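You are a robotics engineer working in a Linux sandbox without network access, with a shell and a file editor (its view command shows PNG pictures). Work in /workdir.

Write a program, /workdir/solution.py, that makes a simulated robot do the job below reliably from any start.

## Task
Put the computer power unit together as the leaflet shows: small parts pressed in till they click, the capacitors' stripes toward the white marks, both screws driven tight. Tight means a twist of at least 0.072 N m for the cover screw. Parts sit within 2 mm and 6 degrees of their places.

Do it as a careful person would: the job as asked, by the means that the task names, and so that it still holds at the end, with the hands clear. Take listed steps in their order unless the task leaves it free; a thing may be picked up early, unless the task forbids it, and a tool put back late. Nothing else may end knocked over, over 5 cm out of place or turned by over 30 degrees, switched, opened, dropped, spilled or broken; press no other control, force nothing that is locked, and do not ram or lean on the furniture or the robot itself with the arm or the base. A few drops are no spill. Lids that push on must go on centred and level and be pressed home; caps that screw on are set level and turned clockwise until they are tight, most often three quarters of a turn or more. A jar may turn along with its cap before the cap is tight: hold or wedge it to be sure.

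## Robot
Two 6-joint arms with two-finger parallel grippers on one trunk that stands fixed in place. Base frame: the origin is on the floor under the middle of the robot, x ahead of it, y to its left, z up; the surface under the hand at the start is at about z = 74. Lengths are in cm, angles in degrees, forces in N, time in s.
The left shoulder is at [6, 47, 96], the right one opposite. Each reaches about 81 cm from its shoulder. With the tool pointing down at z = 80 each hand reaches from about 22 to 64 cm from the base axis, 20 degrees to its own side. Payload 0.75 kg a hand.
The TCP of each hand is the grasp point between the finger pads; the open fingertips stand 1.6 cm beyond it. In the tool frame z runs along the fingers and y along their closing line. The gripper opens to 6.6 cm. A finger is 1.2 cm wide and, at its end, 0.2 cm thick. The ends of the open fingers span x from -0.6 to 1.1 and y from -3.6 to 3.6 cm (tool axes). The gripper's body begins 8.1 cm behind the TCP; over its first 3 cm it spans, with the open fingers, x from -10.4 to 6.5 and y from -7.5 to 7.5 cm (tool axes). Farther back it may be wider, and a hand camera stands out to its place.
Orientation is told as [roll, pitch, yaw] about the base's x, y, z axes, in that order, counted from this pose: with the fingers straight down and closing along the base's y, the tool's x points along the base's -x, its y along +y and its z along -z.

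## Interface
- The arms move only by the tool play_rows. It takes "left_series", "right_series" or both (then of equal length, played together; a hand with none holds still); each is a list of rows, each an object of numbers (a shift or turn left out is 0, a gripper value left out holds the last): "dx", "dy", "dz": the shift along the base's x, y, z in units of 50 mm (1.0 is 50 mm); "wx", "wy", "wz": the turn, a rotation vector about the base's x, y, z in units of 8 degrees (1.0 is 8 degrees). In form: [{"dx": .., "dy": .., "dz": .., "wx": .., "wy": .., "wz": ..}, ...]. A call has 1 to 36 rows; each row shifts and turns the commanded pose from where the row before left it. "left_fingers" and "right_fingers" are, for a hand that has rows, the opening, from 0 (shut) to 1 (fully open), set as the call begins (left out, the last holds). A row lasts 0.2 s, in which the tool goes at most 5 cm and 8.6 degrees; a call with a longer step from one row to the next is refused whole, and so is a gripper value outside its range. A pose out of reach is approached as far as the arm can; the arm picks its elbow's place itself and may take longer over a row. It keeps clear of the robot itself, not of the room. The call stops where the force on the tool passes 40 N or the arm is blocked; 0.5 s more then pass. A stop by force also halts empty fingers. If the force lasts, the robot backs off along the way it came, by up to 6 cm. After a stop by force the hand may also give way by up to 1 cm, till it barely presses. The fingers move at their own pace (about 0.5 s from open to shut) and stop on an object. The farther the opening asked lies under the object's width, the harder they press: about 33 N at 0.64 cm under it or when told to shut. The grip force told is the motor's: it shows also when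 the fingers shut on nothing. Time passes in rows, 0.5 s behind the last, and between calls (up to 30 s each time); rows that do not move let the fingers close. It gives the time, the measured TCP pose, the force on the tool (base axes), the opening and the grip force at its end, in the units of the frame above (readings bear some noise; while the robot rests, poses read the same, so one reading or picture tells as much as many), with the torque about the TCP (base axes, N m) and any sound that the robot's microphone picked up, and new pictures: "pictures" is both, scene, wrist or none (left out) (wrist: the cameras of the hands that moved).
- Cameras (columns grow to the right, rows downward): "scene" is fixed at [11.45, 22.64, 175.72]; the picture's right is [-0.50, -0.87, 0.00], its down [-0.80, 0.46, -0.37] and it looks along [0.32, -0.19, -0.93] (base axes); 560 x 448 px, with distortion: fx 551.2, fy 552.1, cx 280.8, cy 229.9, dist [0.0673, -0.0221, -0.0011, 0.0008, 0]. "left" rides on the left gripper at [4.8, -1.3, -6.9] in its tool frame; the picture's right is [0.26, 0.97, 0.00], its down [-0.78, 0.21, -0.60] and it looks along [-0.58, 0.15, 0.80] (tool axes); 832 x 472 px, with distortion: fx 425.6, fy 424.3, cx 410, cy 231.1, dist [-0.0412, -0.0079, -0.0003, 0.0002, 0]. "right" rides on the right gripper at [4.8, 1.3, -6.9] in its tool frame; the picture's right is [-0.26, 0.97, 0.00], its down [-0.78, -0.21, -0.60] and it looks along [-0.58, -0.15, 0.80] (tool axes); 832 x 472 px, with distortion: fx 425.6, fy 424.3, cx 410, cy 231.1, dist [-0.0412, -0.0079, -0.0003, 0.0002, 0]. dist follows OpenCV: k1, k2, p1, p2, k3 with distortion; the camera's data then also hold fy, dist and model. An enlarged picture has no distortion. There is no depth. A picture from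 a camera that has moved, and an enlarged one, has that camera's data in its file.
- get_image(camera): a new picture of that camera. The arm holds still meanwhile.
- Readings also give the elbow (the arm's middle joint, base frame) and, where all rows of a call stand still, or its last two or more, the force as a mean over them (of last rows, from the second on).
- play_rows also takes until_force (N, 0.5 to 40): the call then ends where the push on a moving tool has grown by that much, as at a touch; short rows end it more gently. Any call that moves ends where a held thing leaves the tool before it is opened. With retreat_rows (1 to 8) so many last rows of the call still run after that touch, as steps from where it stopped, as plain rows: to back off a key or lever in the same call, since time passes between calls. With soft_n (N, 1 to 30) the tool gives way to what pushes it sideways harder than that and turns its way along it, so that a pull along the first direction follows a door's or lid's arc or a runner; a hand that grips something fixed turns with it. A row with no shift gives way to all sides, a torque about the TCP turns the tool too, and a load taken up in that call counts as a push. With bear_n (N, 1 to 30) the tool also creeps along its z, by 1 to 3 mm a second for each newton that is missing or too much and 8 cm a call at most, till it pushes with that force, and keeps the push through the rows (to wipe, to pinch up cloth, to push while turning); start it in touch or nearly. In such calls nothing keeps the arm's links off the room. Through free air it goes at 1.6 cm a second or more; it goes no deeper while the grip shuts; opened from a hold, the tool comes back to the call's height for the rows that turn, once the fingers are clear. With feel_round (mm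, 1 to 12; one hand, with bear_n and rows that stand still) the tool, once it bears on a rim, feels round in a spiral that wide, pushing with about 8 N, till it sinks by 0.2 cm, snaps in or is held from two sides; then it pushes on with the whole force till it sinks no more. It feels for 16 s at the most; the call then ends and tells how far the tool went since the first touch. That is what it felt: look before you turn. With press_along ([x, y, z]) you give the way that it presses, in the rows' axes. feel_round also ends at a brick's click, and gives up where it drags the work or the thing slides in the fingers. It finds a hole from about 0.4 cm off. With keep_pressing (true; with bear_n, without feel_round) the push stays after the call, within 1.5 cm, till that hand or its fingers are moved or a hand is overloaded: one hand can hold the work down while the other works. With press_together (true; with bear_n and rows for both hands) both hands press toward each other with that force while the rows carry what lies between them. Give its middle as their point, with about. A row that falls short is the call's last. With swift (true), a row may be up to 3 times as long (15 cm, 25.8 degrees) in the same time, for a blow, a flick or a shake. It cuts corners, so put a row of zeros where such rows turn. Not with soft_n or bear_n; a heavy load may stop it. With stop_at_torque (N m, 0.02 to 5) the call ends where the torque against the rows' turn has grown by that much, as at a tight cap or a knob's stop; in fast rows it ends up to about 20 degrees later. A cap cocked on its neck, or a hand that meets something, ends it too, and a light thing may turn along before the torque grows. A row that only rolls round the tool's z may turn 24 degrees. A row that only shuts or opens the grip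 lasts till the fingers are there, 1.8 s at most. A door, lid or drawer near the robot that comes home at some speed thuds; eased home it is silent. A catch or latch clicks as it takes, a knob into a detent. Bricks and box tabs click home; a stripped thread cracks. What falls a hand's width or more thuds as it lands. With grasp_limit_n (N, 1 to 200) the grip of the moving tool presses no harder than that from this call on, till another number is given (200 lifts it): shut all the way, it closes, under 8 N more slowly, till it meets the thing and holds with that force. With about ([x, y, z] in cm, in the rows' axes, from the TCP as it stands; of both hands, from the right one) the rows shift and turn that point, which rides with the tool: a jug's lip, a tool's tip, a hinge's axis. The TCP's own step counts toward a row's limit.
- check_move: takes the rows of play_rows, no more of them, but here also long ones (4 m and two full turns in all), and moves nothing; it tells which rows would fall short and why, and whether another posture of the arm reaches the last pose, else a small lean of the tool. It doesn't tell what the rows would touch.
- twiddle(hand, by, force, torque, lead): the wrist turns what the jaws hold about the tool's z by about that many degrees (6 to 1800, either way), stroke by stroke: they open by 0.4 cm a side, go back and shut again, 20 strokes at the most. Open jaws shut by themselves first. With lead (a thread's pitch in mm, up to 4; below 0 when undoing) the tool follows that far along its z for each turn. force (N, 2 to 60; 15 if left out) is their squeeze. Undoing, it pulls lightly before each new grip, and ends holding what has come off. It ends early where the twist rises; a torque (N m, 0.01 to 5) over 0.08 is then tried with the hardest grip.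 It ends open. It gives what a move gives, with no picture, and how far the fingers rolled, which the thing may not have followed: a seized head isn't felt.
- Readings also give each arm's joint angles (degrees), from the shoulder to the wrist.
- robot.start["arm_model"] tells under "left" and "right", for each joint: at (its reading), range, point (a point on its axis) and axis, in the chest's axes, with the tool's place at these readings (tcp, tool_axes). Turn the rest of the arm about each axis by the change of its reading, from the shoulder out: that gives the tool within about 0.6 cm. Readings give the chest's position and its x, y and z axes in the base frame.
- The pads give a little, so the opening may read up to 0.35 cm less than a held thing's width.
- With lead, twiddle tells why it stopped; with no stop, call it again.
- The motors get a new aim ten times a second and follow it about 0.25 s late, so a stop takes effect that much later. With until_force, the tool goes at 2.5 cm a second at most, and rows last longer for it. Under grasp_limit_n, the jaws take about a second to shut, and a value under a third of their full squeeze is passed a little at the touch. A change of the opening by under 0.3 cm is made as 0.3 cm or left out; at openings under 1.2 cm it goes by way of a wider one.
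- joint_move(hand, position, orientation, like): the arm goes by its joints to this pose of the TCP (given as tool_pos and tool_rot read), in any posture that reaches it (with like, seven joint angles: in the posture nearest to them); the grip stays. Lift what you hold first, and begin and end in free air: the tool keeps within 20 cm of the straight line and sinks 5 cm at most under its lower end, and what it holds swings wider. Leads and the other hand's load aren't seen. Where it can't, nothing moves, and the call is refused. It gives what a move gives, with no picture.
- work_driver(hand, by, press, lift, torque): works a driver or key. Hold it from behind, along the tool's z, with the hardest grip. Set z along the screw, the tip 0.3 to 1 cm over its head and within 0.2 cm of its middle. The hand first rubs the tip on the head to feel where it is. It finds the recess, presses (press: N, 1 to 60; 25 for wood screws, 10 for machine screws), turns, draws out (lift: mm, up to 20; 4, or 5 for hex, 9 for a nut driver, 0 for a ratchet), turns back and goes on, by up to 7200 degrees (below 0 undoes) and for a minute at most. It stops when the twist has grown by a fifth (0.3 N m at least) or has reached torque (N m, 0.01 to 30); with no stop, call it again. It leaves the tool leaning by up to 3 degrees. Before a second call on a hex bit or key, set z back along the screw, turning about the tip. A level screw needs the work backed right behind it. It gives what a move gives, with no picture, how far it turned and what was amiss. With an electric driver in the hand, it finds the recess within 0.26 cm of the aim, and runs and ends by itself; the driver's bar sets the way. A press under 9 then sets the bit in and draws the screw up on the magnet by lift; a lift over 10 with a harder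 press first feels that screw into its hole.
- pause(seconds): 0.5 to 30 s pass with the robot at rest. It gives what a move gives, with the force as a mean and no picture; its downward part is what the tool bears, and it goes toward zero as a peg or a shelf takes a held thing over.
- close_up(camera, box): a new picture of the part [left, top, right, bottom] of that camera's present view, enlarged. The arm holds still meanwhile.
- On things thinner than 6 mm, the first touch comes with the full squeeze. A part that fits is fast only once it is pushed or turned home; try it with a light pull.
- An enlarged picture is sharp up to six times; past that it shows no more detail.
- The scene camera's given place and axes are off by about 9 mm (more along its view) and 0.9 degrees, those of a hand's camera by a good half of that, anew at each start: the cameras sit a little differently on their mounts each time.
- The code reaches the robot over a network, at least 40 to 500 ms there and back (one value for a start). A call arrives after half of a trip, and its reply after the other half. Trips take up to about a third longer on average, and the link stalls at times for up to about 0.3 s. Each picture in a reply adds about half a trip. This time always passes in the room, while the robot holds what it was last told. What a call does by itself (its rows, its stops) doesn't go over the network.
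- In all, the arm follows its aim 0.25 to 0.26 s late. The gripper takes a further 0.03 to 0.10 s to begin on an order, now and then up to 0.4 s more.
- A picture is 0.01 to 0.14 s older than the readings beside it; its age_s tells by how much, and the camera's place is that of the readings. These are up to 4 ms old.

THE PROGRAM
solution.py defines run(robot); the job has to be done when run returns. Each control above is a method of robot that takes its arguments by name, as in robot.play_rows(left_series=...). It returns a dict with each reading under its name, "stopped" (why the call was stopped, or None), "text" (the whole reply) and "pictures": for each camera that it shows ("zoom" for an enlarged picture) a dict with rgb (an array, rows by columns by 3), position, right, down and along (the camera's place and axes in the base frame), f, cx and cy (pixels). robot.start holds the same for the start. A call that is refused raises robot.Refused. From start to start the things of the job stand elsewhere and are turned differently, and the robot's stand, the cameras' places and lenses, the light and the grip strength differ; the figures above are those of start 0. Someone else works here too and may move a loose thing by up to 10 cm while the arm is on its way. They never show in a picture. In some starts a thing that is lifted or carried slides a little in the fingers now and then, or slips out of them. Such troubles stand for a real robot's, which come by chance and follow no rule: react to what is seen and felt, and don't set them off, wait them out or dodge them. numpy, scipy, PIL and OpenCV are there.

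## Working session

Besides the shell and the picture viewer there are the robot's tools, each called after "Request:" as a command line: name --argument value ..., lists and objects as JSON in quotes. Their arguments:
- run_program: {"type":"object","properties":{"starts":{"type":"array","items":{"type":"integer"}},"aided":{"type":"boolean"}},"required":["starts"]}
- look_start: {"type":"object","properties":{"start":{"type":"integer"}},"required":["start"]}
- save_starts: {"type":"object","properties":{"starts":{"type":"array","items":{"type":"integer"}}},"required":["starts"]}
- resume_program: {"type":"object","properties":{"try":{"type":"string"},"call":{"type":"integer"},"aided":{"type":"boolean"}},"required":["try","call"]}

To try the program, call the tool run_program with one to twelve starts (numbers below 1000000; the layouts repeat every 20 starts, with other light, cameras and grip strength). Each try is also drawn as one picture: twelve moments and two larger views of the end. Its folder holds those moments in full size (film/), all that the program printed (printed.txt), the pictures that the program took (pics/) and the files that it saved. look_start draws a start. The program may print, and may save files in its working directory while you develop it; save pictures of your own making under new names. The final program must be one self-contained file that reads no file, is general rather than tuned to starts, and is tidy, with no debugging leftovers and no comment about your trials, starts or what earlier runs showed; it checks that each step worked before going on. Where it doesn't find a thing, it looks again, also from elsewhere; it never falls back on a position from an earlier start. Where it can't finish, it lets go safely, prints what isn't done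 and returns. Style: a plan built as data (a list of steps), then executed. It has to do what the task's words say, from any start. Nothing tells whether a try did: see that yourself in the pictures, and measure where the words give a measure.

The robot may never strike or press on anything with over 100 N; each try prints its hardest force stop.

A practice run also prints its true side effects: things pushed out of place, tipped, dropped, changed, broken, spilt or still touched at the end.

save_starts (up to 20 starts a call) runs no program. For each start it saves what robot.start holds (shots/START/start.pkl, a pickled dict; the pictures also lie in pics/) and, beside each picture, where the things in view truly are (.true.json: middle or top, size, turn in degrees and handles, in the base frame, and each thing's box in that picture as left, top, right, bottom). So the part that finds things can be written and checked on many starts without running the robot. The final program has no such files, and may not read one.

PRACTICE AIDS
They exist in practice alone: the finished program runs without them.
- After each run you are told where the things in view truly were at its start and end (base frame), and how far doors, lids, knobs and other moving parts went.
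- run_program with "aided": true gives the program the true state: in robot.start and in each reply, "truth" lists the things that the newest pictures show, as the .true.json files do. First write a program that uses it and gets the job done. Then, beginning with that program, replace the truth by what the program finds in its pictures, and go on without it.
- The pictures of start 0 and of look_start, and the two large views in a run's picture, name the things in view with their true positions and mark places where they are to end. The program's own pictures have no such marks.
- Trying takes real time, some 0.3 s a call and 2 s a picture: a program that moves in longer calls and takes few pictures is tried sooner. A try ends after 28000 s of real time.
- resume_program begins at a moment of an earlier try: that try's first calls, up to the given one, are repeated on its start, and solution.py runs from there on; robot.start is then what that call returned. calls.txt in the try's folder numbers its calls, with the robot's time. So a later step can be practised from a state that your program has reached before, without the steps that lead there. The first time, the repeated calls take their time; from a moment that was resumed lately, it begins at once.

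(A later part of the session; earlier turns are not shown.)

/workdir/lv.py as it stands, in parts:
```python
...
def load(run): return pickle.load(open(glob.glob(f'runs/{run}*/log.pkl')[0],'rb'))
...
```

```bash
cd /workdir; cat src/d_vision.py src/e_arm.py
```

```text
from collections import namedtuple

# ---------------------------------------------------------------- seeing
# Things are found by drawing their meshes as a camera should see them and moving
# them until the drawn edges lie on the edges in the picture.

# A mesh that rides on the pose named frame; a blind one only hides what is behind it.
Body = namedtuple('Body', 'mesh frame offset blind', defaults=(np.eye(4), False))
# A belief that frame lies at mean, relative to parent; spread is the covariance in the parent's axes.
Belief = namedtuple('Belief', 'frame parent mean spread')

OPPONENT = np.array([[0.3, 0.3, 0.3], [1.0, 0.0, -1.0], [0.58, -1.16, 0.58]], np.float32)
PAINT_RGB = np.array([paint[:3] for paint in PAINTS.values()], np.float32)
PAINT_SURE = np.array([paint[3] for paint in PAINTS.values()])


def tones(rgb):
    """Brightness and two hues on a log scale, where casts and shadows are mere offsets."""
    return np.log(np.asarray(rgb, np.float32) + 14.0) @ OPPONENT.T


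def look_up(image, pixels):
    flat = np.asarray(pixels, np.float32).reshape(-1, 2)
    padded = np.zeros((-(-len(flat) // 4096) * 4096 or 4096, 2), np.float32)
    padded[:len(flat)] = flat
    values = cv2.remap(image, padded.reshape(-1, 4096, 2), None, cv2.INTER_LINEAR, borderMode=cv2.BORDER_REPLICATE)
    return values.reshape(len(padded), -1)[:len(flat)].reshape(pixels.shape[:-1] + image.shape[2:])


def spread_of(*deviations):
    return np.diag(np.square(np.asarray(deviations, float)))


def both(rotation):
    return np.kron(np.eye(2), rotation[:3, :3])


def lever(arm):
    """Takes a step about one point to the same step about a point arm away."""
    result = np.eye(6)
    result[:3, 3:] = np.radians(np.cross(np.eye(3), arm).T)
    return result


class View:
    """A picture without distortion, from a camera that rides at mount on the pose named frame."""

    def __init__(self, picture, frame, mount, bodies=()):
        self.frame, self.mount, self.bodies = frame, mount, list(bodies)
        self.f, self.centre = float(picture['f']), np.array([picture['cx'], picture['cy']], float)
        self.rgb = np.ascontiguousarray(picture['rgb'])
        self.height, self.width = self.rgb.shape[:2]
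        if 'dist' in picture:
            lens = np.array([[self.f, 0, self.centre[0]], [0, picture['fy'], self.centre[1]], [0, 0, 1]])
            ideal = np.array([[self.f, 0, self.centre[0]], [0, self.f, self.centre[1]], [0, 0, 1]])
            maps = cv2.initUndistortRectifyMap(lens, np.asarray(picture['dist'], float), None, ideal,
                                               (self.width, self.height), cv2.CV_32FC1)
            self.rgb = cv2.remap(self.rgb, *maps, cv2.INTER_CUBIC, borderMode=cv2.BORDER_REPLICATE)
        self.tones = tones(cv2.GaussianBlur(self.rgb.astype(np.float32), (0, 0), 0.7))

    def camera(self, poses):
        return poses[self.frame] @ self.mount

    def pixels(self, local):
        return self.f * local[..., :2] / np.maximum(local[..., 2:], 0.05) + self.centre

    def project(self, poses, points):
        return self.pixels(carry(inverse(self.camera(poses)), points))

    def on_level(self, poses, pixels, height):
        """Where the rays through these pixels meet a level plane."""
        camera = self.camera(poses)
        pixels = np.asarray(pixels, float)
        rays = np.concatenate([(pixels - self.centre) / self.f, np.ones(pixels.shape[:-1] + (1,))], -1) @ camera[:3, :3].T
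        return camera[:3, 3] + rays * ((height - camera[2, 3]) / np.minimum(rays[..., 2:], -1e-3))

    def holds(self, pixels, margin=0):
        return ((pixels >= margin) & (pixels <= (self.width - 1 - margin, self.height - 1 - margin))).all(-1)


def ranges(starts, counts):
    """The runs start, start + 1, ... joined, and the run that each number belongs to."""
    run = np.repeat(np.arange(len(counts)), counts)
    return np.arange(len(run)) + np.repeat(starts - np.cumsum(counts) + counts, counts), run


def rasterize(view, triangles):
    """Index (-1 for none) and depth of the nearest triangle at each pixel."""
    width, height = view.width, view.height
    seen = view.pixels(triangles)
    ahead = triangles[..., 2].min(1) > 0.05
    low, high = seen.min(1), seen.max(1)
    top = np.where(ahead, np.clip(np.ceil(low[:, 1]), 0, height), 0).astype(int)
    bottom = np.where(ahead, np.clip(np.floor(high[:, 1]) + 1, 0, height), height).astype(int)
    borders = np.cross(np.roll(triangles, -1, 1), np.roll(triangles, -2, 1))
    volume = np.einsum('ij,ij->i', triangles[:, 0], borders[:, 0])
    shown = (volume < -1e-9) & (triangles[..., 2].max(1) > 0.05) & ~(ahead & ((high[:, 0] < 0) | (low[:, 0] > width)))
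    borders /= np.where(shown, volume, 1.0)[:, None, None]
    rows, face = ranges(top, np.where(shown, bottom - top, 0))
    slope = borders[face, :, 0] / view.f
    level = (borders[face, :, 1] * ((rows - view.centre[1]) / view.f)[:, None] + borders[face, :, 2]
             - slope * view.centre[0])
    slope = np.where(np.abs(slope) < 1e-12, 1e-12, slope)
    crossing = -level / slope
    left = np.clip(np.ceil(np.where(slope > 0, crossing, -1e9).max(1) - 1e-6), 0, width).astype(int)
    right = np.clip(np.floor(np.where(slope < 0, crossing, 1e9).min(1) + 1e-6) + 1, 0, width).astype(int)
    columns, span = ranges(left, np.maximum(right - left, 0))
    nearness = slope.sum(1)[span] * columns + level.sum(1)[span]
    keys = np.zeros(width * height, np.int64)
    np.maximum.at(keys, (rows * width)[span] + columns, ((nearness * 1e9).astype(np.int64) << 20) + face[span] + 1)
    keys = keys.reshape(height, width)
    return (keys & 0xFFFFF) - 1, 1e9 / np.maximum(keys >> 20, 1e5)


class Drawing:
    """What a view should show, with points sampled along the edges that are in plain sight."""

    def __init__(self, view, bodies, poses, spacing=5.0):
        bodies = bodies + view.bodies
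        self.view, self.bodies = view, bodies
        to_camera = inverse(view.camera(poses))
        places = [poses[body.frame] @ body.offset for body in bodies]
        points = [carry(to_camera @ place, body.mesh.points) for body, place in zip(bodies, places)]
        triangles = [p[body.mesh.faces] for body, p in zip(bodies, points)]
        face, self.depth = rasterize(view, np.vstack(triangles))
        upward = np.concatenate([body.mesh.normals @ place[2, :3] for body, place in zip(bodies, places)] + [[1.0]])
        paint = np.concatenate([body.mesh.paint for body in bodies] + [[list(PAINTS).index('table')]])
        owner = np.repeat(np.r_[np.arange(len(bodies)), -1], [len(t) for t in triangles] + [1])
        self.face_rgb = PAINT_RGB[paint] * (0.62 + 0.38 * np.clip(upward, -0.3, 1.0))[:, None]
        self.face, self.owner = face, owner[face]
        blind = np.array([body.blind for body in bodies] + [False])
        self.hidden = cv2.dilate(blind[self.owner].astype(np.uint8), np.ones((7, 7), np.uint8)) > 0

        found = [self.sample(k, points[k], triangles[k], spacing) for k, body in enumerate(bodies) if not body.blind]
        body, edge, part, local, direction = (np.concatenate(column) for column in zip(*found))
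        at = view.pixels(local)
        along = view.pixels(local + 0.01 * direction) - at
        normal = along[:, ::-1] * (1, -1) / np.maximum(np.linalg.norm(along, axis=1, keepdims=True), 1e-9)
        beside = np.rint(at[:, None] + normal[:, None] * np.array([-2.6, -1.1, 1.1, 2.6])[:, None]).astype(int)
        column, row = beside[..., 0], beside[..., 1]
        faces = face[row, column]
        shade = tones(self.face_rgb)[faces]
        contrast = (shade[:, 2] + shade[:, 3] - shade[:, 0] - shade[:, 1]) / 2
        strength = np.linalg.norm(contrast, axis=1)
        paints = paint[faces]
        depths = self.depth[row[:, 1:3], column[:, 1:3]]
        stepped = np.abs(depths[:, 0] - depths[:, 1]) > 0.4
        keep = ((depths.max(1) > local[:, 2] * (1 - 2.5 / view.f) - 0.04)
                & (owner[faces[:, 1:3]] == body[:, None]).any(1) & ~self.hidden[row, column].any(1)
                & (paints[:, 0] == paints[:, 1]) & (paints[:, 2] == paints[:, 3])
                & ((strength > 0.08) | stepped))
        unlike = paints[:, 1] != paints[:, 2]
        sure = PAINT_SURE[paints[:, 1:3]].all(1)
        self.trust = np.where(unlike, np.where(sure, 1.0, 0.7), 0.35)[keep]
        self.signed = (sure & (strength > np.where(unlike, 0.15, 0.25)))[keep]
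        self.contrast = (np.where(strength[:, None] > 0.08, contrast, X) / np.maximum(strength, 0.08)[:, None])[keep]
        self.contrast /= np.linalg.norm(self.contrast, axis=1, keepdims=True)
        self.body, self.edge, self.part, self.normal = body[keep], edge[keep], part[keep], normal[keep]
        self.frames = np.array([b.frame for b in bodies])[self.body]
        self.anchored = local[keep]
        for frame in set(self.frames):
            mine = self.frames == frame
            self.anchored[mine] = carry(inverse(to_camera @ poses[frame]), self.anchored[mine])
        self.targets = self.scores = self.fit = None

    def sample(self, index, points, triangles, spacing):
        mesh, view = self.bodies[index].mesh, self.view
        facing = np.einsum('ij,ij->i', np.cross(triangles[:, 1], triangles[:, 2]), triangles[:, 0]) < 0
        sides = facing[mesh.sides]
        edges = np.flatnonzero(np.where(mesh.sharp, sides.any(1), sides[:, 0] != sides[:, 1]))
        a, b = points[mesh.edges[edges, 0]], points[mesh.edges[edges, 1]]
        length = np.linalg.norm(view.pixels(a) - view.pixels(b), axis=1) / spacing
        counts = np.minimum(np.floor(length + (edges * 0.618) % 1), 600).astype(int)
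        step, run = ranges(np.zeros(len(edges), int), counts)
        part = (step + 0.5) / counts[run]
        local = a[run] + part[:, None] * (b - a)[run]
        keep = (local[:, 2] > 1.0) & view.holds(view.pixels(local), 5)
        direction = (b - a) / np.maximum(np.linalg.norm(b - a, axis=1, keepdims=True), 1e-9)
        return np.full(keep.sum(), index), edges[run][keep], part[keep], local[keep], direction[run][keep]

    def image(self):
        return self.face_rgb[self.face]

    def locate(self, poses):
        """The edge points in the world, in the camera's axes and in the picture."""
        world = np.empty_like(self.anchored)
        for frame in set(self.frames):
            mine = self.frames == frame
            world[mine] = carry(poses[frame], self.anchored[mine])
        local = carry(inverse(self.view.camera(poses)), world)
        return world, local, self.view.pixels(local)

    def motion(self, poses, frame, world, local):
        """How each point moves in the picture for a step of the frame's pose."""
        share = (self.frames == frame).astype(float) - (self.view.frame == frame)
        axes = self.view.camera(poses)[:3, :3].T
        pull = (axes[:2] - (local[:, :2] / local[:, 2:])[:, :, None] * axes[2])
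        pull *= (share * self.view.f / local[:, 2])[:, None, None]
        return np.concatenate([pull, np.radians(np.cross((world - poses[frame][:3, 3])[:, None], pull))], 2)

    def match(self, poses, reach):
        """Note the likeliest edges in the picture within reach pixels across each point."""
        at = self.locate(poses)[2]
        steps = np.arange(-int(reach) - 2, int(reach) + 3)
        line = at[:, None] + self.normal[:, None] * steps[:, None]
        along = 1.6 * self.normal[:, None, ::-1] * (1, -1)
        profile = look_up(self.view.tones, np.stack([line - along, line, line + along])).mean(0)
        change = profile[:, 2:] - profile[:, :-2]
        size = np.linalg.norm(change, axis=2)
        agreed = np.einsum('ijk,ik->ij', change, self.contrast)
        response = np.where(self.signed[:, None], agreed - 0.3 * np.sqrt(np.maximum(size**2 - agreed**2, 0)), size)
        before, here, after = response[:, :-2], response[:, 1:-1], response[:, 2:]
        peaks = np.where((here >= before) & (here > after), here - np.where(self.signed, 0.015, 0.03)[:, None], 0)
        best = np.argsort(-peaks, axis=1)[:, :4]
        before, here, after, peaks = (np.take_along_axis(v, best, 1) for v in (before, here, after, peaks))
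        offset = steps[2:-2][best] + np.clip((after - before) / np.maximum(2 * (2 * here - before - after), 1e-6), -0.5, 0.5)
        self.targets = np.einsum('ij,ij->i', at, self.normal)[:, None] + offset
        peaks = np.maximum(peaks, 0) * self.view.holds(at, 2)[:, None]
        self.scores = peaks / (peaks + 0.08)

    def pull(self, poses, names, blur):
        """Normal equations of this view for the free poses, with matches weighed at blur pixels."""
        world, local, at = self.locate(poses)
        misses = self.targets - np.einsum('ij,ij->i', at, self.normal)[:, None]
        width = np.hypot(blur, 0.015 * self.view.f / local[:, 2])
        shares = self.scores**2 * np.exp(-0.5 * (misses / width[:, None])**2)
        total = shares.sum(1)
        self.fit = total / (total + 0.06)
        self.miss = (shares * misses).sum(1) / np.maximum(total, 1e-12)
        weight = self.trust * self.fit
        crowd = np.bincount(self.body, weight, len(self.bodies))[self.body]
        self.weight = weight / (1.0 + crowd / 60.0) / width**2
        rows = np.hstack([np.einsum('ij,ijk->ik', self.normal, self.motion(poses, name, world, local)) for name in names])
        return rows.T @ (rows * self.weight[:, None]), rows.T @ (self.weight * self.miss)


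def belief_pull(belief, poses, names):
    """The miss of a belief and its change with each free pose, in the parent's axes."""
    parent, child = poses[belief.parent], poses[belief.frame]
    axes = both(parent).T
    rows = np.zeros((6, 6 * len(names)))
    for k, name in enumerate(names):
        if name == belief.frame:
            rows[:, 6 * k:6 * k + 6] = axes
        elif name == belief.parent:
            rows[:, 6 * k:6 * k + 6] = -axes @ lever(child[:3, 3] - parent[:3, 3])
    return axes @ gap(child, parent @ belief.mean), rows


class Fit:
    """Poses that best explain some views, given beliefs about the free ones."""

    def __init__(self, views, bodies, poses, beliefs):
        self.views, self.bodies, self.poses, self.beliefs = views, bodies, dict(poses), beliefs
        self.names = list(dict.fromkeys(belief.frame for belief in beliefs))
        self.drawings, self.spread = [], None

    def draw(self):
        self.drawings = [Drawing(view, self.bodies, self.poses) for view in self.views]
        return self

    def equations(self, blur=None):
        matrix, vector = np.zeros((6 * len(self.names),) * 2), np.zeros(6 * len(self.names))
        for belief in self.beliefs:
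            miss, rows = belief_pull(belief, self.poses, self.names)
            weighed = rows.T @ np.linalg.inv(belief.spread)
            matrix, vector = matrix + weighed @ rows, vector + weighed @ miss
        for drawing in self.drawings if blur else ():
            more = drawing.pull(self.poses, self.names, blur)
            matrix, vector = matrix + more[0], vector + more[1]
        return matrix, vector

    def move(self, step):
        for name, part in zip(self.names, step.reshape(-1, 6)):
            self.poses[name] = nudged(self.poses[name], part)

    def settle(self, reach, finest=0.8):
        for drawing in self.drawings:
            drawing.match(self.poses, reach)
        for blur in np.geomspace(max(reach / 2.5, finest), max(finest, reach / 10), 8):
            matrix, vector = self.equations(blur)
            self.move(np.linalg.solve(matrix, vector))
        self.spread = np.linalg.inv(matrix)
        return self

    def refine(self, *reaches):
        for reach in reaches:
            self.draw().settle(reach)
        return self

    def search(self, frame, spread, scales=(6.0, 3.0), tries=1500):
        """Move one pose to the best of many drawn at random, comparing blurred pictures."""
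        random = np.random.default_rng(0)
        for scale in scales:
            probes = [self.probe(drawing, frame, scale) for drawing in self.draw().drawings]
            probes = [probe for probe in probes if len(probe[1])]
            if not probes:
                break
            weights = np.linalg.inv(spread)
            steps = random.multivariate_normal(np.zeros(6), spread, tries)
            steps[0] = 0
            for shrink in (0.3, 0.15, 0.07, 0.0):
                score = sum(self.likeness(steps, *probe) for probe in probes) / len(probes)
                score -= 0.002 * np.einsum('ij,jk,ik->i', steps, weights, steps)
                best = steps[np.argsort(-score)[:20]]
                steps = np.vstack([best, np.repeat(best, tries // 40, 0)])
                steps[20:] += shrink * random.multivariate_normal(np.zeros(6), spread, len(steps) - 20)
            self.poses[frame] = nudged(self.poses[frame], best[0])
            spread = spread * 0.16
        return self

    def probe(self, drawing, frame, scale):
        def slopes(image):
            soft = cv2.GaussianBlur(cv2.resize(image, None, fx=0.5, fy=0.5, interpolation=cv2.INTER_AREA), (0, 0), scale / 2)
            slope = np.dstack([cv2.Sobel(soft, cv2.CV_32F, 1, 0), cv2.Sobel(soft, cv2.CV_32F, 0, 1)]) * scale / 8
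            return slope / (np.linalg.norm(slope, axis=2, keepdims=True) + 0.06)

        world, local, at = drawing.locate(self.poses)
        motion = drawing.motion(self.poses, frame, world, local)
        moving = np.flatnonzero(np.abs(motion).sum((1, 2)) > 0)
        moving = moving[::max(1, len(moving) // 400)]
        expected = slopes(tones(drawing.image()))[tuple((at[moving, ::-1] / 2).astype(int).T)]
        seen = np.pad(slopes(drawing.view.tones), ((1, 1), (1, 1), (0, 0)))
        return seen, at[moving], motion[moving], expected * drawing.trust[moving, None]

    @staticmethod
    def likeness(steps, seen, at, motion, expected):
        moved = (at.ravel() + steps @ motion.reshape(-1, 6).T).reshape(len(steps), -1, 2) / 2 + 1.25
        column = np.clip(moved[..., 0], 0, seen.shape[1] - 1).astype(int)
        row = np.clip(moved[..., 1], 0, seen.shape[0] - 1).astype(int)
        return np.einsum('ijk,jk->i', seen[row, column], expected) / max(np.square(expected).sum(), 1e-6)

    def support(self, frame=None, outside=()):
        """Which share of the edges of a frame's bodies (or of all) was found, and how many there are."""
        found = count = 0.0
        for drawing in self.drawings:
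            mine = drawing.frames == frame if frame else ~np.isin(drawing.frames, outside)
            found += (drawing.trust * drawing.fit)[mine].sum()
            count += drawing.trust[mine].sum()
        return found / max(count, 1.0), count

    def belief(self, frame, parent='world'):
        """What is now known of a frame, relative to a parent."""
        mean = inverse(self.poses[parent]) @ self.poses[frame]
        rows = belief_pull(Belief(frame, parent, mean, None), self.poses, self.names)[1]
        return Belief(frame, parent, mean, rows @ self.spread @ rows.T)
# ---------------------------------------------------------------- arms

SIDES = {'left': 1, 'right': -1}
FULL_OPENING = 6.6
ROW_SHIFT, ROW_TURN = 5.0, 8.0
FRICTION_BAND = np.array([0.3, 0.55, 0.35, 0.15, 0.12, 0.25])
GRAVITY_SAG = np.array([0.0, 0.0, -0.9, 0.0, 0.3, 0.0])
STIFFNESS = np.array([0.75, 4.6, 4.0, 0.175, 0.65, 0.18])


class Motors:
    """Drives an arm by its joint readings.

    A joint moves only once its command is ahead of it by its friction band. That
    lead is tracked, and is added to each move in the way that the joint has to go.
    """

    def __init__(self, robot, side):
        self.robot, self.side = robot, side
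        self.kinematics = Kinematics((6.0, 47.0 * SIDES[side], 96.0), -SIDES[side])
        self.band, self.lead = FRICTION_BAND.copy(), np.zeros(6)
        self.read(robot.start)

    def read(self, reply):
        side = self.side
        tool = pose(reply[side + '_tool_pos'], Rotation.from_euler('xyz', reply[side + '_tool_rot'], True).as_matrix() @ DOWN)
        self.reply, self.reading = reply, tool
        self.joints = self.kinematics.backward(tool)
        self.opening = reply[side + '_gripper_width']
        self.force = np.array(reply.get(side + '_mean force', reply[side + '_force']))
        self.moment = np.array(reply[side + '_moment'])

    def play(self, commands, **options):
        """Lead the command through these joint angles; tells whether every row was played."""
        tools = [self.kinematics.forward(q + GRAVITY_SAG) for q in [self.joints + self.lead, *commands]]
        rows = []
        for start, end in zip(tools, tools[1:]):
            step = gap(start, end) / np.repeat([ROW_SHIFT, ROW_TURN], 3)
            count = int(max(norm(step[:3]), norm(step[3:])) / 0.95) + 1
            rows += [dict(zip(('dx', 'dy', 'dz', 'wx', 'wy', 'wz'), (step / count).tolist()))] * count
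        for first in range(0, len(rows), 36):
            self.read(self.robot.play_rows(**{self.side + '_series': rows[first:first + 36]}, **options))
            if self.reply['stopped']:
                self.lead = np.zeros(6)
                return False
        self.lead = commands[-1] - self.joints
        return True

    def follow(self, path, **options):
        """Move through free air along these joint angles."""
        before, old_lead = self.joints, self.lead
        commands, lead = [], self.lead
        for start, end in zip([before, *path], path):
            lead = np.where(np.abs(end - start) > 0.02, np.sign(end - start) * self.band, lead)
            commands.append(end + lead)
        if not self.play(commands + commands[-1:], **options):
            return False
        way = np.sign(lead)
        went, short = (self.joints - before) * way, (path[-1] - self.joints) * way
        if len(path) == 1:
            reversed_ = way * old_lead < 0
            stuck = (went < 0.03) & (short > 0.04)
            self.band += np.where(stuck, 0.03, np.where(reversed_, np.clip(0.3 * short, -0.06, 0.06), 0))
            self.band = np.clip(self.band, 0.3 * FRICTION_BAND, 2 * FRICTION_BAND)
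        self.lead = np.where(went > 0.05, way * self.band, np.clip(self.lead, -self.band, self.band))
        return True
```

```bash
cd /workdir; cat build.py dev/env.py dev/ortho.py dev/data1.py dev/fits006.py dev/x3.py; cat dev/tune.py; ls runs v shots/0 shots/0/pics
```

```text
import sys,glob
# build.py [extra files]: src/*.py (or those named after --only) + extras -> solution.py
args=sys.argv[1:]
parts=sorted(glob.glob('src/*.py'))
if args and args[0].startswith('--upto='):
    u=args.pop(0)[7:]; parts=[p for p in parts if p[4]<=u]
open('solution.py','w').write('\n\n'.join(open(p).read().rstrip('\n')+'\n' for p in parts+args))
import sys,glob,pickle,time
for _f in sorted(glob.glob('/workdir/src/*.py')): exec(compile(open(_f).read(),_f,'exec'))
exec(open('/workdir/dev/ortho.py').read())
sys.path.insert(0,'/workdir')
from lv import load,sheet
np.set_printoptions(precision=2,suppress=True,linewidth=200)
def campose(p,W): return pose(p['position']-np.array(W),Rotation.from_matrix(np.c_[p['right'],p['down'],p['along']]).as_matrix())
def readpose(r,h): return pose(r[h+'_tool_pos'],Rotation.from_euler('xyz',r[h+'_tool_rot'],degrees=True).as_matrix()@DOWN)
def ortho(view,poses,origin,xr,yr,z,res=60,grid=1.0):
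    """picture: up = +x, left = +y ; coordinates relative to origin"""
    xs=np.arange(xr[1],xr[0],-1/res); ys=np.arange(yr[1],yr[0],-1/res)
    P=np.stack(np.broadcast_arrays(xs[:,None],ys[None,:],z),-1)+origin
    uv=view.project(poses,P).astype(np.float32)
    im=cv2.remap(view.rgb,uv,None,cv2.INTER_CUBIC)
    im=(255*(im/255.)**0.75).astype(np.uint8)
    ov=im.copy()
    for x in np.arange(np.ceil(xr[0]/grid)*grid,xr[1],grid):
        r=int(round((xr[1]-x)*res)); cv2.line(ov,(0,r),(im.shape[1],r),(0,255,255),1); cv2.putText(im,'%g'%x,(2,r-2),0,0.4,(255,0,255),1);cv2.putText(ov,'%g'%x,(2,r-2),0,0.4,(255,0,255),1)
    for y in np.arange(np.ceil(yr[0]/grid)*grid,yr[1],grid):
        c=int(round((yr[1]-y)*res)); cv2.line(ov,(c,0),(c,im.shape[0]),(0,255,255),1); cv2.putText(im,'%g'%y,(c+2,12),0,0.4,(255,0,255),1);cv2.putText(ov,'%g'%y,(c+2,12),0,0.4,(255,0,255),1)
    return cv2.addWeighted(im,0.75,ov,0.25,0)
def overlay(dr,poses,up=1,wire=False):
    im=(255*(dr.view.rgb/255.)**0.8).astype(np.uint8)
    if up!=1: im=cv2.resize(im,None,fx=up,fy=up,interpolation=cv2.INTER_CUBIC)
    at=dr.locate(poses)[2]
    for k,p in enumerate(at):
        good=dr.fit is not None and dr.fit[k]>0.5
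        cv2.circle(im,tuple(int(round(v*16)) for v in ((p+0.5)*up-0.5)),14,(0,255,0) if good else (255,0,255),-1,cv2.LINE_AA,4)
    return im
# fit cameras of run 006 (start 1) against the current models
NAMES=['bench','case','board','fuse','choke','card','capacitor','fan','cover','screw','driver','finger']
def meshes(g=None):
    g=g or globals(); M={n:Mesh(g[n+'_solids']()) for n in NAMES}
    M['finger2']=Mesh([(p*(1,-1,1),f[:,::-1],c) for p,f,c in g['finger_solids']()])
    return M
KNUCKLE=Mesh(rounded_box((-2.6,3.2),(0.3,3.3),(-7,-3.3),0.8,'black')); KNUCKLE2=Mesh(rounded_box((-2.6,3.2),(-3.3,-0.3),(-7,-3.3),0.8,'black'))
def lying(x,y,yaw,tilt,half,z):
    R=turn((yaw+90)*Z)@turn(tilt*Y); return pose(np.array([x,y,z])-R@[0,0,half],R)
def bodies_for(M,poses,hand,width):
    B=[Body(M['bench'],'world')]+[Body(M[n.rstrip('12')],n) for n in poses if n.rstrip('12') in NAMES]
    if hand:
        B+=[Body(M['finger'],hand,pose((0,width/2,0))),Body(M['finger2'],hand,pose((0,-width/2,0))),Body(KNUCKLE,hand,pose((0,width/2,0)),True),Body(KNUCKLE2,hand,pose((0,-width/2,0)),True)]
    return B
def poses1():
    return dict(world=np.eye(4),case=pose((1,0,0)),board=pose((6,17.1,1.36)),fuse=pose((-11.5,17,1.1)),card=pose((-11.5,26.5,0.3)),
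      fan=pose((3.3,37.1,0),turn(173*Z)),cover=pose((6.1,-26.7,0),turn(9*Z)),driver=pose((-8.5,-31.7,0),turn((-3,-1,0))),
      capacitor1=lying(4.9,26.5,-93,90,2,1.05),capacitor2=lying(-0.6,-14.1,150,90,2,1.05))
def nominal_mount(l,h): return inverse(readpose(l['read'],h))@campose(l['pic'],(0,0,0))
exec(open('/workdir/dev/env.py').read()); exec(open('/workdir/dev/data1.py').read()); exec(open('/workdir/dev/tune.py').read())
L=load('006'); tools=pickle.load(open('dev/tools006.pkl','rb')); mounts=pickle.load(open('dev/mounts1.pkl','rb'))
M=make(open(SRC).read(),NAMES+['finger2'])
def fit006(i,tool=None):
    l=L[i]; h=l['cam']; P=poses1(); P[h]=tools[i] if tool is None else tool
    V=[View(L[k]['pic'],h,mounts[h]) for k in (i,i+1)]
    w=l['read'][h+'_gripper_width']
    B=bodies_for(M,P,h,w); B=[b._replace(blind=True) if b.frame==h else b for b in B]
    bel=[Belief(h,'world',P[h],spread_of(1,1,1,3,3,3))]
    for n,s in dict(fan=(.2,.2,.02,.3,.3,3),cover=(.2,.2,.02,.2,.2,2),driver=(.3,.3,.1,2,2,1),capacitor1=(.2,.2,.02,1,1,3),capacitor2=(.2,.2,.02,1,1,3),card=(.03,.03,.03,2,2,2)).items():
        bel.append(Belief(n,'world',P[n],spread_of(*s)))
    return Fit(V,B,P,bel)
import pickle
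np.set_printoptions(precision=2,suppress=True,linewidth=200)
def travel(m,T,**k):
    a,b=m.joints,m.kinematics.backward(T); n=int(max(abs(b-a).max()/5,3))
    m.follow([a+(b-a)*(1-math.cos(math.pi*(i+1)/n))/2 for i in range(n)],**k)
def run(robot):
    rng=np.random.default_rng(0); log=[]; press=[]
    r=Motors(robot,'right'); travel(r,pose((28,-48,110),tool_rotation(0)))
    m=Motors(robot,'left'); kin=m.kinematics; B=FRICTION_BAND
    for T in (pose((32,25,92),tool_rotation(20,0)),pose((50,3,92),tool_rotation(-40,28)),pose((40,20,92),tool_rotation(40,45))):
        travel(m,T,left_fingers=0.25); E=[];D=[]
        for k in range(6):
            G=nudged(T,rng.uniform(-1,1,6)*[.5,.5,.5,1,1,1]); q=kin.backward(G); e=[]
            down=kin.backward(shifted(G,-0.5*Z))-q; way=np.where(down>=0,1,-1)
            back=way*np.maximum(abs(down),0.5)
            for it in range(4):
                m.play([q-back-way*B,q-back-way*B,q-back*0.6+way*B,q-back*0.3+way*B,q+way*B,q+way*B]); m.lead=way*B; g=gap(m.reading,G); e.append((norm(g[:2]),abs(g[2]),norm(g[3:])))
            E.append(e); d=[]
            for z in (0.3,0.6,1.0,1.5):
                q2=kin.backward(shifted(G,-z*Z)); m.play([q2+way*B]*2); m.lead=q2+way*B-m.joints; d.append(norm(gap(m.reading,G)[:2]))
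            D.append(d)
        E=np.array(E); print('lat',np.median(E[...,0],0),E[...,0].max(0),'z',np.median(E[...,1],0),'rot',np.median(E[...,2],0),'descent',np.median(D,0),np.max(D,0))
    def ok(T):
        g=gap(m.reading,T)
        return 'every row' in robot.check_move(left_series=[dict(zip(('dx','dy','dz','wx','wy','wz'),map(float,np.r_[g[:3]/5,g[3:]/8])))])['text']
    travel(m,pose((34,25,92),tool_rotation(-40,0)))
    lim=[]
    for yaw,lean,roll in ((0,0,0),(-90,0,0),(-90,0,10),(0,30,0),(-90,30,0),(-45,0,0)):
        row=[]
        for z in (77,79,81,84,88):
            lo,hi=10,34
            for _ in range(6):
                x=(lo+hi)/2
                if ok(pose((x,22,z),tool_rotation(yaw,lean,roll))): hi=x
                else: lo=x
            row.append(hi); lim.append((yaw,lean,roll,z,hi))
        print(yaw,lean,roll,np.array(row))
    W=np.array([32.5,10.5,75.2])
    for yaw,lean in ((0,0),(-60,35),(30,30)):
        R=tool_rotation(yaw,lean); tip=W+(-2.5,31,0)
        at=lambda z: pose(tip+(0,0,z)-R@(0.3,0,1.6),R)
        if yaw==-60: tip=W+(13,-9,0)
        if yaw==30: tip=W+(13.5,24,0)
        if yaw==0: tip=W+(-3,25,0)
        travel(m,at(16),left_fingers=0); m.follow([kin.backward(at(z)) for z in (13,10,7,4,2)])
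        for z in (1,0.6,0.3,0,-0.3): 
            m.follow([kin.backward(at(z))])
        q0=m.joints.copy(); f0=m.force.copy(); l0=m.lead.copy(); T0=m.reading; print(yaw,lean,q0,T0[:3,3]-at(0)[:3,3])
        J=kin.jacobian(q0); J=lever(T0[:3,:3]@(0.3,0,1.6))@J
        for F in (5,10,15,20,25,0):
            d=np.degrees(J[:3]).T@(0,0,-F)/100/STIFFNESS
            ok_=m.play([q0+l0+d]*3); press.append((q0,l0,d,m.joints.copy(),m.force.copy(),m.moment.copy()))
            if F in (10,25,0): print(F,ok_,'asked',d,'moved',m.joints-q0,'tip',(lever(T0[:3,:3]@(0.3,0,1.6))@gap(T0,m.reading)),'force',m.force-f0,m.moment, 'reach' in m.reply['text'])
        m.follow([kin.backward(at(z)) for z in (1,3,6,10,13,16)])
    pickle.dump((lim,press),open('log.pkl','wb'))
# tunes the float literals of src/c_models.py against a list of Fit objects (bodies carry mesh.name)
import re
SRC='/workdir/src/c_models.py'
def literals(text):
    """groups: (function name, line number, abs value) -> list of (start,end)"""
    groups={}; fn=None; pos=0
    for ln,line in enumerate(text.split('\n')):
        m=re.match(r'def (\w+)',line)
        if m: fn=m.group(1)
        elif re.match(r'[A-Z_, ]+ =',line): fn='global'
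        if '#' not in line and '"""' not in line:
            for m in re.finditer(r'(?<![\w.])\d+\.\d+(?![\w.])',line):
                v=float(m.group())
                if v>0.025 and fn and len(m.group().split('.')[1])<3: groups.setdefault((fn,ln,v),[]).append((pos+m.start(),pos+m.end()))
        pos+=len(line)+1
    return groups
def subst(text,groups,vals,fmt=repr):
    ed=sorted((s,e,v) for g,v in zip(groups.values(),vals) for s,e in g)
    out='';last=0
    for s,e,v in ed: out+=text[last:s]+fmt(v); last=e
    return out+text[last:]
def solids_of(g,name):
    if name[-1]=='2': return mirrored(g[name[:-1]+'_solids']())
    return g[name+'_solids']()
def make(text,names):
    g=dict(globals()); exec(text,g); M={}
    for n in names: M[n]=Mesh(solids_of(g,n)); M[n].name=n
    return M
def points_of(text,names):
    g=dict(globals()); exec(text,g)
    return {n:np.vstack([s[0] for s in solids_of(g,n)]) for n in names}
def remesh(f,M):
    for o in [f]+f.views: o.bodies=[x._replace(mesh=M[x.mesh.name]) if hasattr(x.mesh,'name') else x for x in o.bodies]
def tune(fits,which,reaches,sd=0.2,write=True,keep=()):
    text=open(SRC).read(); G=literals(text); keys=list(G)
    names=sorted({b.mesh.name for f in fits for o in [f]+f.views for b in o.bodies if hasattr(b.mesh,'name')})
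    v0=np.array([k[2] for k in keys]); v=v0.copy()
    base=points_of(text,names); D={n:{} for n in names}; free=[]
    for i,k in enumerate(keys):
        if not (k[0]=='global' or k[0].replace('_solids','') in which) or k[2] in keep: continue
        u=v0.copy(); u[i]+=0.004
        cand=names if k[0]=='global' else [n for n in names if n.rstrip('2')==k[0].replace('_solids','')]
        P=points_of(subst(text,G,[float(x) for x in u]),cand); used=False
        for n in cand:
            d=(P[n]-base[n])/0.004
            if np.abs(d).max()>1e-6: D[n][len(free)]=d; used=True
        if used: free.append(i)
    m=len(free); D={n:(np.array(list(d)),np.array(list(d.values()))) for n,d in D.items() if d}
    where={s:j for j,i in enumerate(free) for s,e in G[keys[i]]}; ends={e:j for j,i in enumerate(free) for s,e in G[keys[i]]}
    pairs={(ends[e],where[s]) for e in ends for s in (e+2,e+3) if s in where and text[e:s] in (', ',', -') and ends[e]!=where[s] and abs(v0[free[ends[e]]]-v0[free[where[s]]])<0.31}
    for reach in reaches:
        M=make(subst(text,G,[float(x) for x in v]),names)
        S=np.eye(m)/sd**2; b=(v0-v)[free]/sd**2; sup=[]
        for i,j in pairs:
            r=np.zeros(m); r[i]=1; r[j]=-1; w=1/(0.002 if reach>4 else 0.012)**2; S+=w*np.outer(r,r); b+=w*r*(r@(v0-v)[free])
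        for f in fits:
            remesh(f,M)
            f.draw().settle(5); sup.append(f.support()[0])
            H,g=f.equations(None); A=np.zeros((m,m)); B=np.zeros((m,len(g))); a=np.zeros(m)
            for d in f.drawings:
                r=max(2,reach*d.view.f/950); d.trust=d.trust*((d.trust>0.5)|(reach<=6)); d.match(f.poses,r); h2,g2=d.pull(f.poses,f.names,max(0.8,r/2.5)); H=H+h2; g=g+g2
                world,local,at=d.locate(f.poses)
                Jx=np.hstack([np.einsum('ij,ijk->ik',d.normal,d.motion(f.poses,n,world,local)) for n in f.names])
                axes=d.view.camera(f.poses)[:3,:3].T
                pull=np.einsum('ij,ijk->ik',d.normal,axes[:2]-(local[:,:2]/local[:,2:])[:,:,None]*axes[2])*(d.view.f/local[:,2:])
                Jp=np.zeros((len(at),m))
                for k,body in enumerate(d.bodies):
                    n=getattr(body.mesh,'name',None); mine=np.flatnonzero(d.body==k)
                    if n not in D or not len(mine): continue
                    e=body.mesh.edges[d.edge[mine]]; t=d.part[mine][None,:,None]
                    dP=D[n][1][:,e[:,0]]*(1-t)+D[n][1][:,e[:,1]]*t
                    R=(f.poses[body.frame]@body.offset)[:3,:3]
                    Jp[mine[:,None],D[n][0]]=np.einsum('pij,ij->ip',dP,pull[mine]@R)
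                W=d.weight*getattr(f,'worth',1.0)
                A+=Jp.T@(Jp*W[:,None]); B+=Jp.T@(Jx*W[:,None]); a+=Jp.T@(W*d.miss)
            K=B@np.linalg.inv(H); S+=A-K@B.T; b+=a-K@g; f.drawings=[]
        step=np.linalg.solve(S,b); v[free]+=np.clip(step*(1.6 if reach>6 else 1.2),-0.15,0.15); v=np.maximum(v,0.011)
        print('reach',reach,'support %.3f'%np.mean(sup),'max step %.3f'%np.abs(step).max(),flush=True)
    sdv=np.sqrt(np.diag(np.linalg.inv(S)))
    print(' '.join('L%d:%g>%.2f(%.2f)'%(keys[i][1]+1,v0[i],v[i],s) for i,s in zip(free,sdv) if abs(v[i]-v0[i])>0.1))
    new=subst(text,G,v,lambda x:repr(round(float(x),2)))
    if write: open(SRC,'w').write(new)
    M=make(new,names)
    for f in fits: remesh(f,M)
runs:
002_start1
003_start1
004_start1
005_start1
006_start1
007_start1
007_start5
008_start1
008_start5
009_start1
010_start1
011_start1

shots/0:
pics
start.pkl

shots/0/pics:
000_left.json
000_left.png
000_left.true.json
000_right.json
000_right.png
000_right.true.json
000_scene.json
000_scene.png
000_scene.true.json

v:
a.png
b.png
```

View /workdir/start0/pics/000_scene.png

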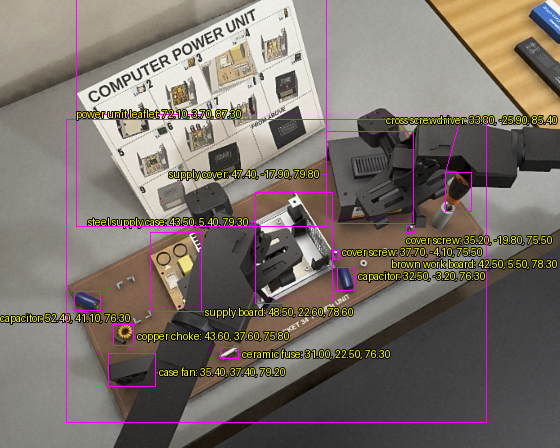

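```bash
cd /workdir; cat lv.py; rm -f v/a.png; python3 lv.py 006 "0,8,14,20,44,58,66,74,84" 3 0.55; python3 -c "
import json
for t in json.load(open('shots/0/pics/000_scene.true.json')): print(t)" | cut -c1-420
```

```text
import sys,pickle,glob,numpy as np,cv2
def load(run): return pickle.load(open(glob.glob(f'runs/{run}*/log.pkl')[0],'rb'))
def sheet(ims,out='v/a.png',cols=2,scale=1.0,labels=None):
    w=int(max(i.shape[1] for i in ims)*scale);h=int(max(i.shape[0] for i in ims)*scale)
    rows=(len(ims)+cols-1)//cols; M=np.zeros((h*rows,w*cols,3),np.uint8)
    for k,i in enumerate(ims):
        i=cv2.resize(np.ascontiguousarray(i),None,fx=scale,fy=scale,interpolation=cv2.INTER_AREA if scale<1 else cv2.INTER_CUBIC)[:h,:w].copy()
        if labels: cv2.putText(i,str(labels[k]),(4,18),0,0.6,(255,0,255),2)
        M[k//cols*h:k//cols*h+i.shape[0],k%cols*w:k%cols*w+i.shape[1]]=i
    cv2.imwrite(out,M[:,:,::-1])
if __name__=='__main__':
    L=load(sys.argv[1]); idx=eval(sys.argv[2]); cols=int(sys.argv[3]); sc=float(sys.argv[4])
    sheet([L[i]['pic']['rgb'] for i in idx],sys.argv[5] if len(sys.argv)>5 else 'v/a.png',cols,sc,[f"{i} {L[i]['tag']}" for i in idx])
time_s
things
```

View /workdir/v/a.png

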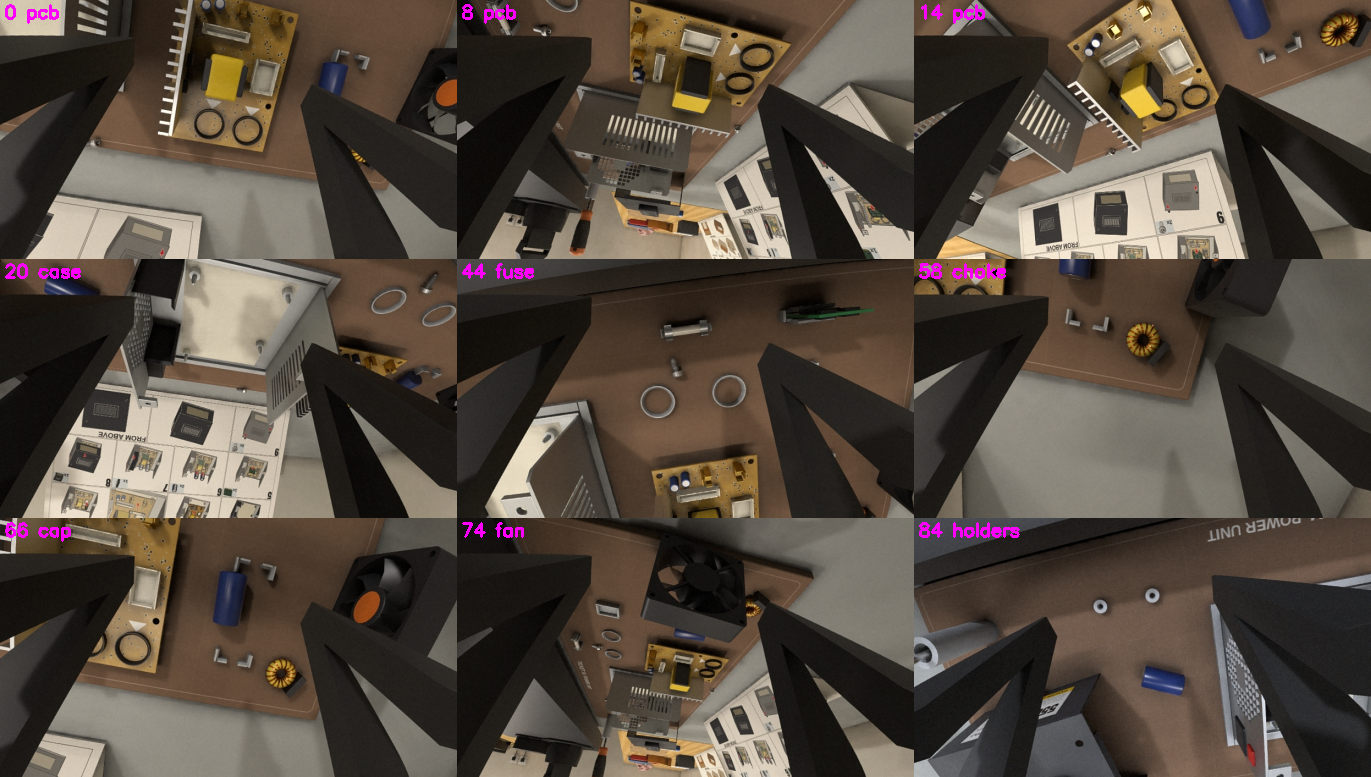

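```bash
cd /workdir; python3 -c "
import json
for t in json.load(open('shots/0/pics/000_scene.true.json'))['things']: print(t)" | cut -c1-520; cat tab.py | head -30
```

```text
{'name': 'supply board', 'centre': [48.5, 22.6, 78.6], 'size': [9.3, 12.4, 4.4], 'yaw': -90.0, 'tilt': 0, 'foot_top_z': [76.4, 80.8], 'box': [150, 232, 201, 311]}
{'name': 'case fan', 'centre': [35.4, 37.4, 79.2], 'size': [2.5, 8.0, 8.0], 'yaw': 164.0, 'tilt': 0, 'foot_top_z': [75.2, 83.2], 'box': [108, 353, 155, 386]}
{'name': 'supply cover', 'centre': [47.4, -17.9, 79.8], 'size': [15.7, 14.4, 9.2], 'yaw': 69.0, 'tilt': 0, 'foot_top_z': [75.2, 84.4], 'box': [326, 131, 413, 223]}
{'name': 'ceramic fuse', 'centre': [31.0, 22.5, 76.3], 'size': [3.2, 0.6, 0.6], 'yaw': -90.0, 'tilt': 0, 'foot_top_z': [76.0, 76.6], 'box': [220, 347, 238, 358]}
{'name': 'copper choke', 'centre': [43.6, 37.6, 75.8], 'size': [1.4, 2.7, 3.3], 'yaw': -58.0, 'tilt': 94, 'foot_top_z': [75.0, 76.6], 'box': [113, 324, 133, 345]}
{'name': 'control card', 'centre': [31.0, 32.0, 77.8], 'size': [3.6, 0.5, 4.6], 'yaw': -90.0, 'tilt': 0, 'foot_top_z': [75.5, 80.1]}
{'name': 'capacitor', 'centre': [32.5, -3.2, 76.3], 'size': [2.2, 2.1, 4.0], 'yaw': 76.0, 'tilt': 90, 'foot_top_z': [75.2, 77.3], 'box': [337, 267, 354, 290]}
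{'name': 'capacitor', 'centre': [52.4, 41.1, 76.3], 'size': [2.2, 2.1, 4.0], 'yaw': -55.0, 'tilt': 90, 'foot_top_z': [75.2, 77.3], 'box': [74, 291, 100, 310]}
{'name': 'cover screw', 'centre': [37.7, -4.1, 75.5], 'size': [0.9, 0.9, 1.6], 'yaw': -167.0, 'tilt': 78, 'foot_top_z': [74.8, 76.3], 'box': [333, 250, 338, 259]}
{'name': 'cover screw', 'centre': [35.2, -19.8, 75.5], 'size': [0.9, 0.9, 1.6], 'yaw': 155.0, 'tilt': 78, 'foot_top_z': [74.8, 76.3], 'box': [406, 225, 414, 232]}
{'name': 'cross screwdriver', 'centre': [33.8, -25.9, 85.4], 'size': [20.4, 3.4, 3.1], 'yaw': -115.0, 'tilt': 87, 'foot_top_z': [75.1, 95.7], 'handles': [[33.9, -25.6, 91.1]], 'box': [445, 172, 471, 211]}
{'name': 'steel supply case', 'centre': [43.5, 5.4, 79.3], 'size': [15.2, 14.4, 8.3], 'yaw': -90.0, 'tilt': 0, 'foot_top_z': [75.2, 83.5], 'box': [255, 192, 332, 303]}
{'name': 'brown work board', 'centre': [42.5, 5.5, 78.3], 'size': [76.0, 30.0, 8.7], 'yaw': -90.0, 'tilt': 0, 'foot_top_z': [74.0, 82.7], 'box': [66, 119, 486, 422]}
{'name': 'power unit leaflet', 'centre': [72.1, 3.7, 87.3], 'size': [42.0, 19.3, 26.5], 'yaw': -86.0, 'tilt': 0, 'foot_top_z': [74.0, 100.5], 'box': [76, -2, 326, 226]}
import json,pickle,numpy as np
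for s in range(20):
    d=json.load(open(f'shots/{s}/pics/000_scene.true.json'))['things']
    st=pickle.load(open(f'shots/{s}/start.pkl','rb'))
    b=[t for t in d if t['name']=='brown work board'][0]
    print('==',s,'board',b['centre'],b['yaw'],b['foot_top_z'],'cam',st['pictures']['scene']['position'], 'L',st['left_tool_pos'],'R',st['right_tool_pos'])
    for t in d:
        if t is b: continue
        print('   %-20s'%t['name'],np.round(np.array(t['centre'])-[b['centre'][0],b['centre'][1],b['foot_top_z'][0]],1),t['yaw'],t['tilt'],t['size'],t.get('handles',''))
```

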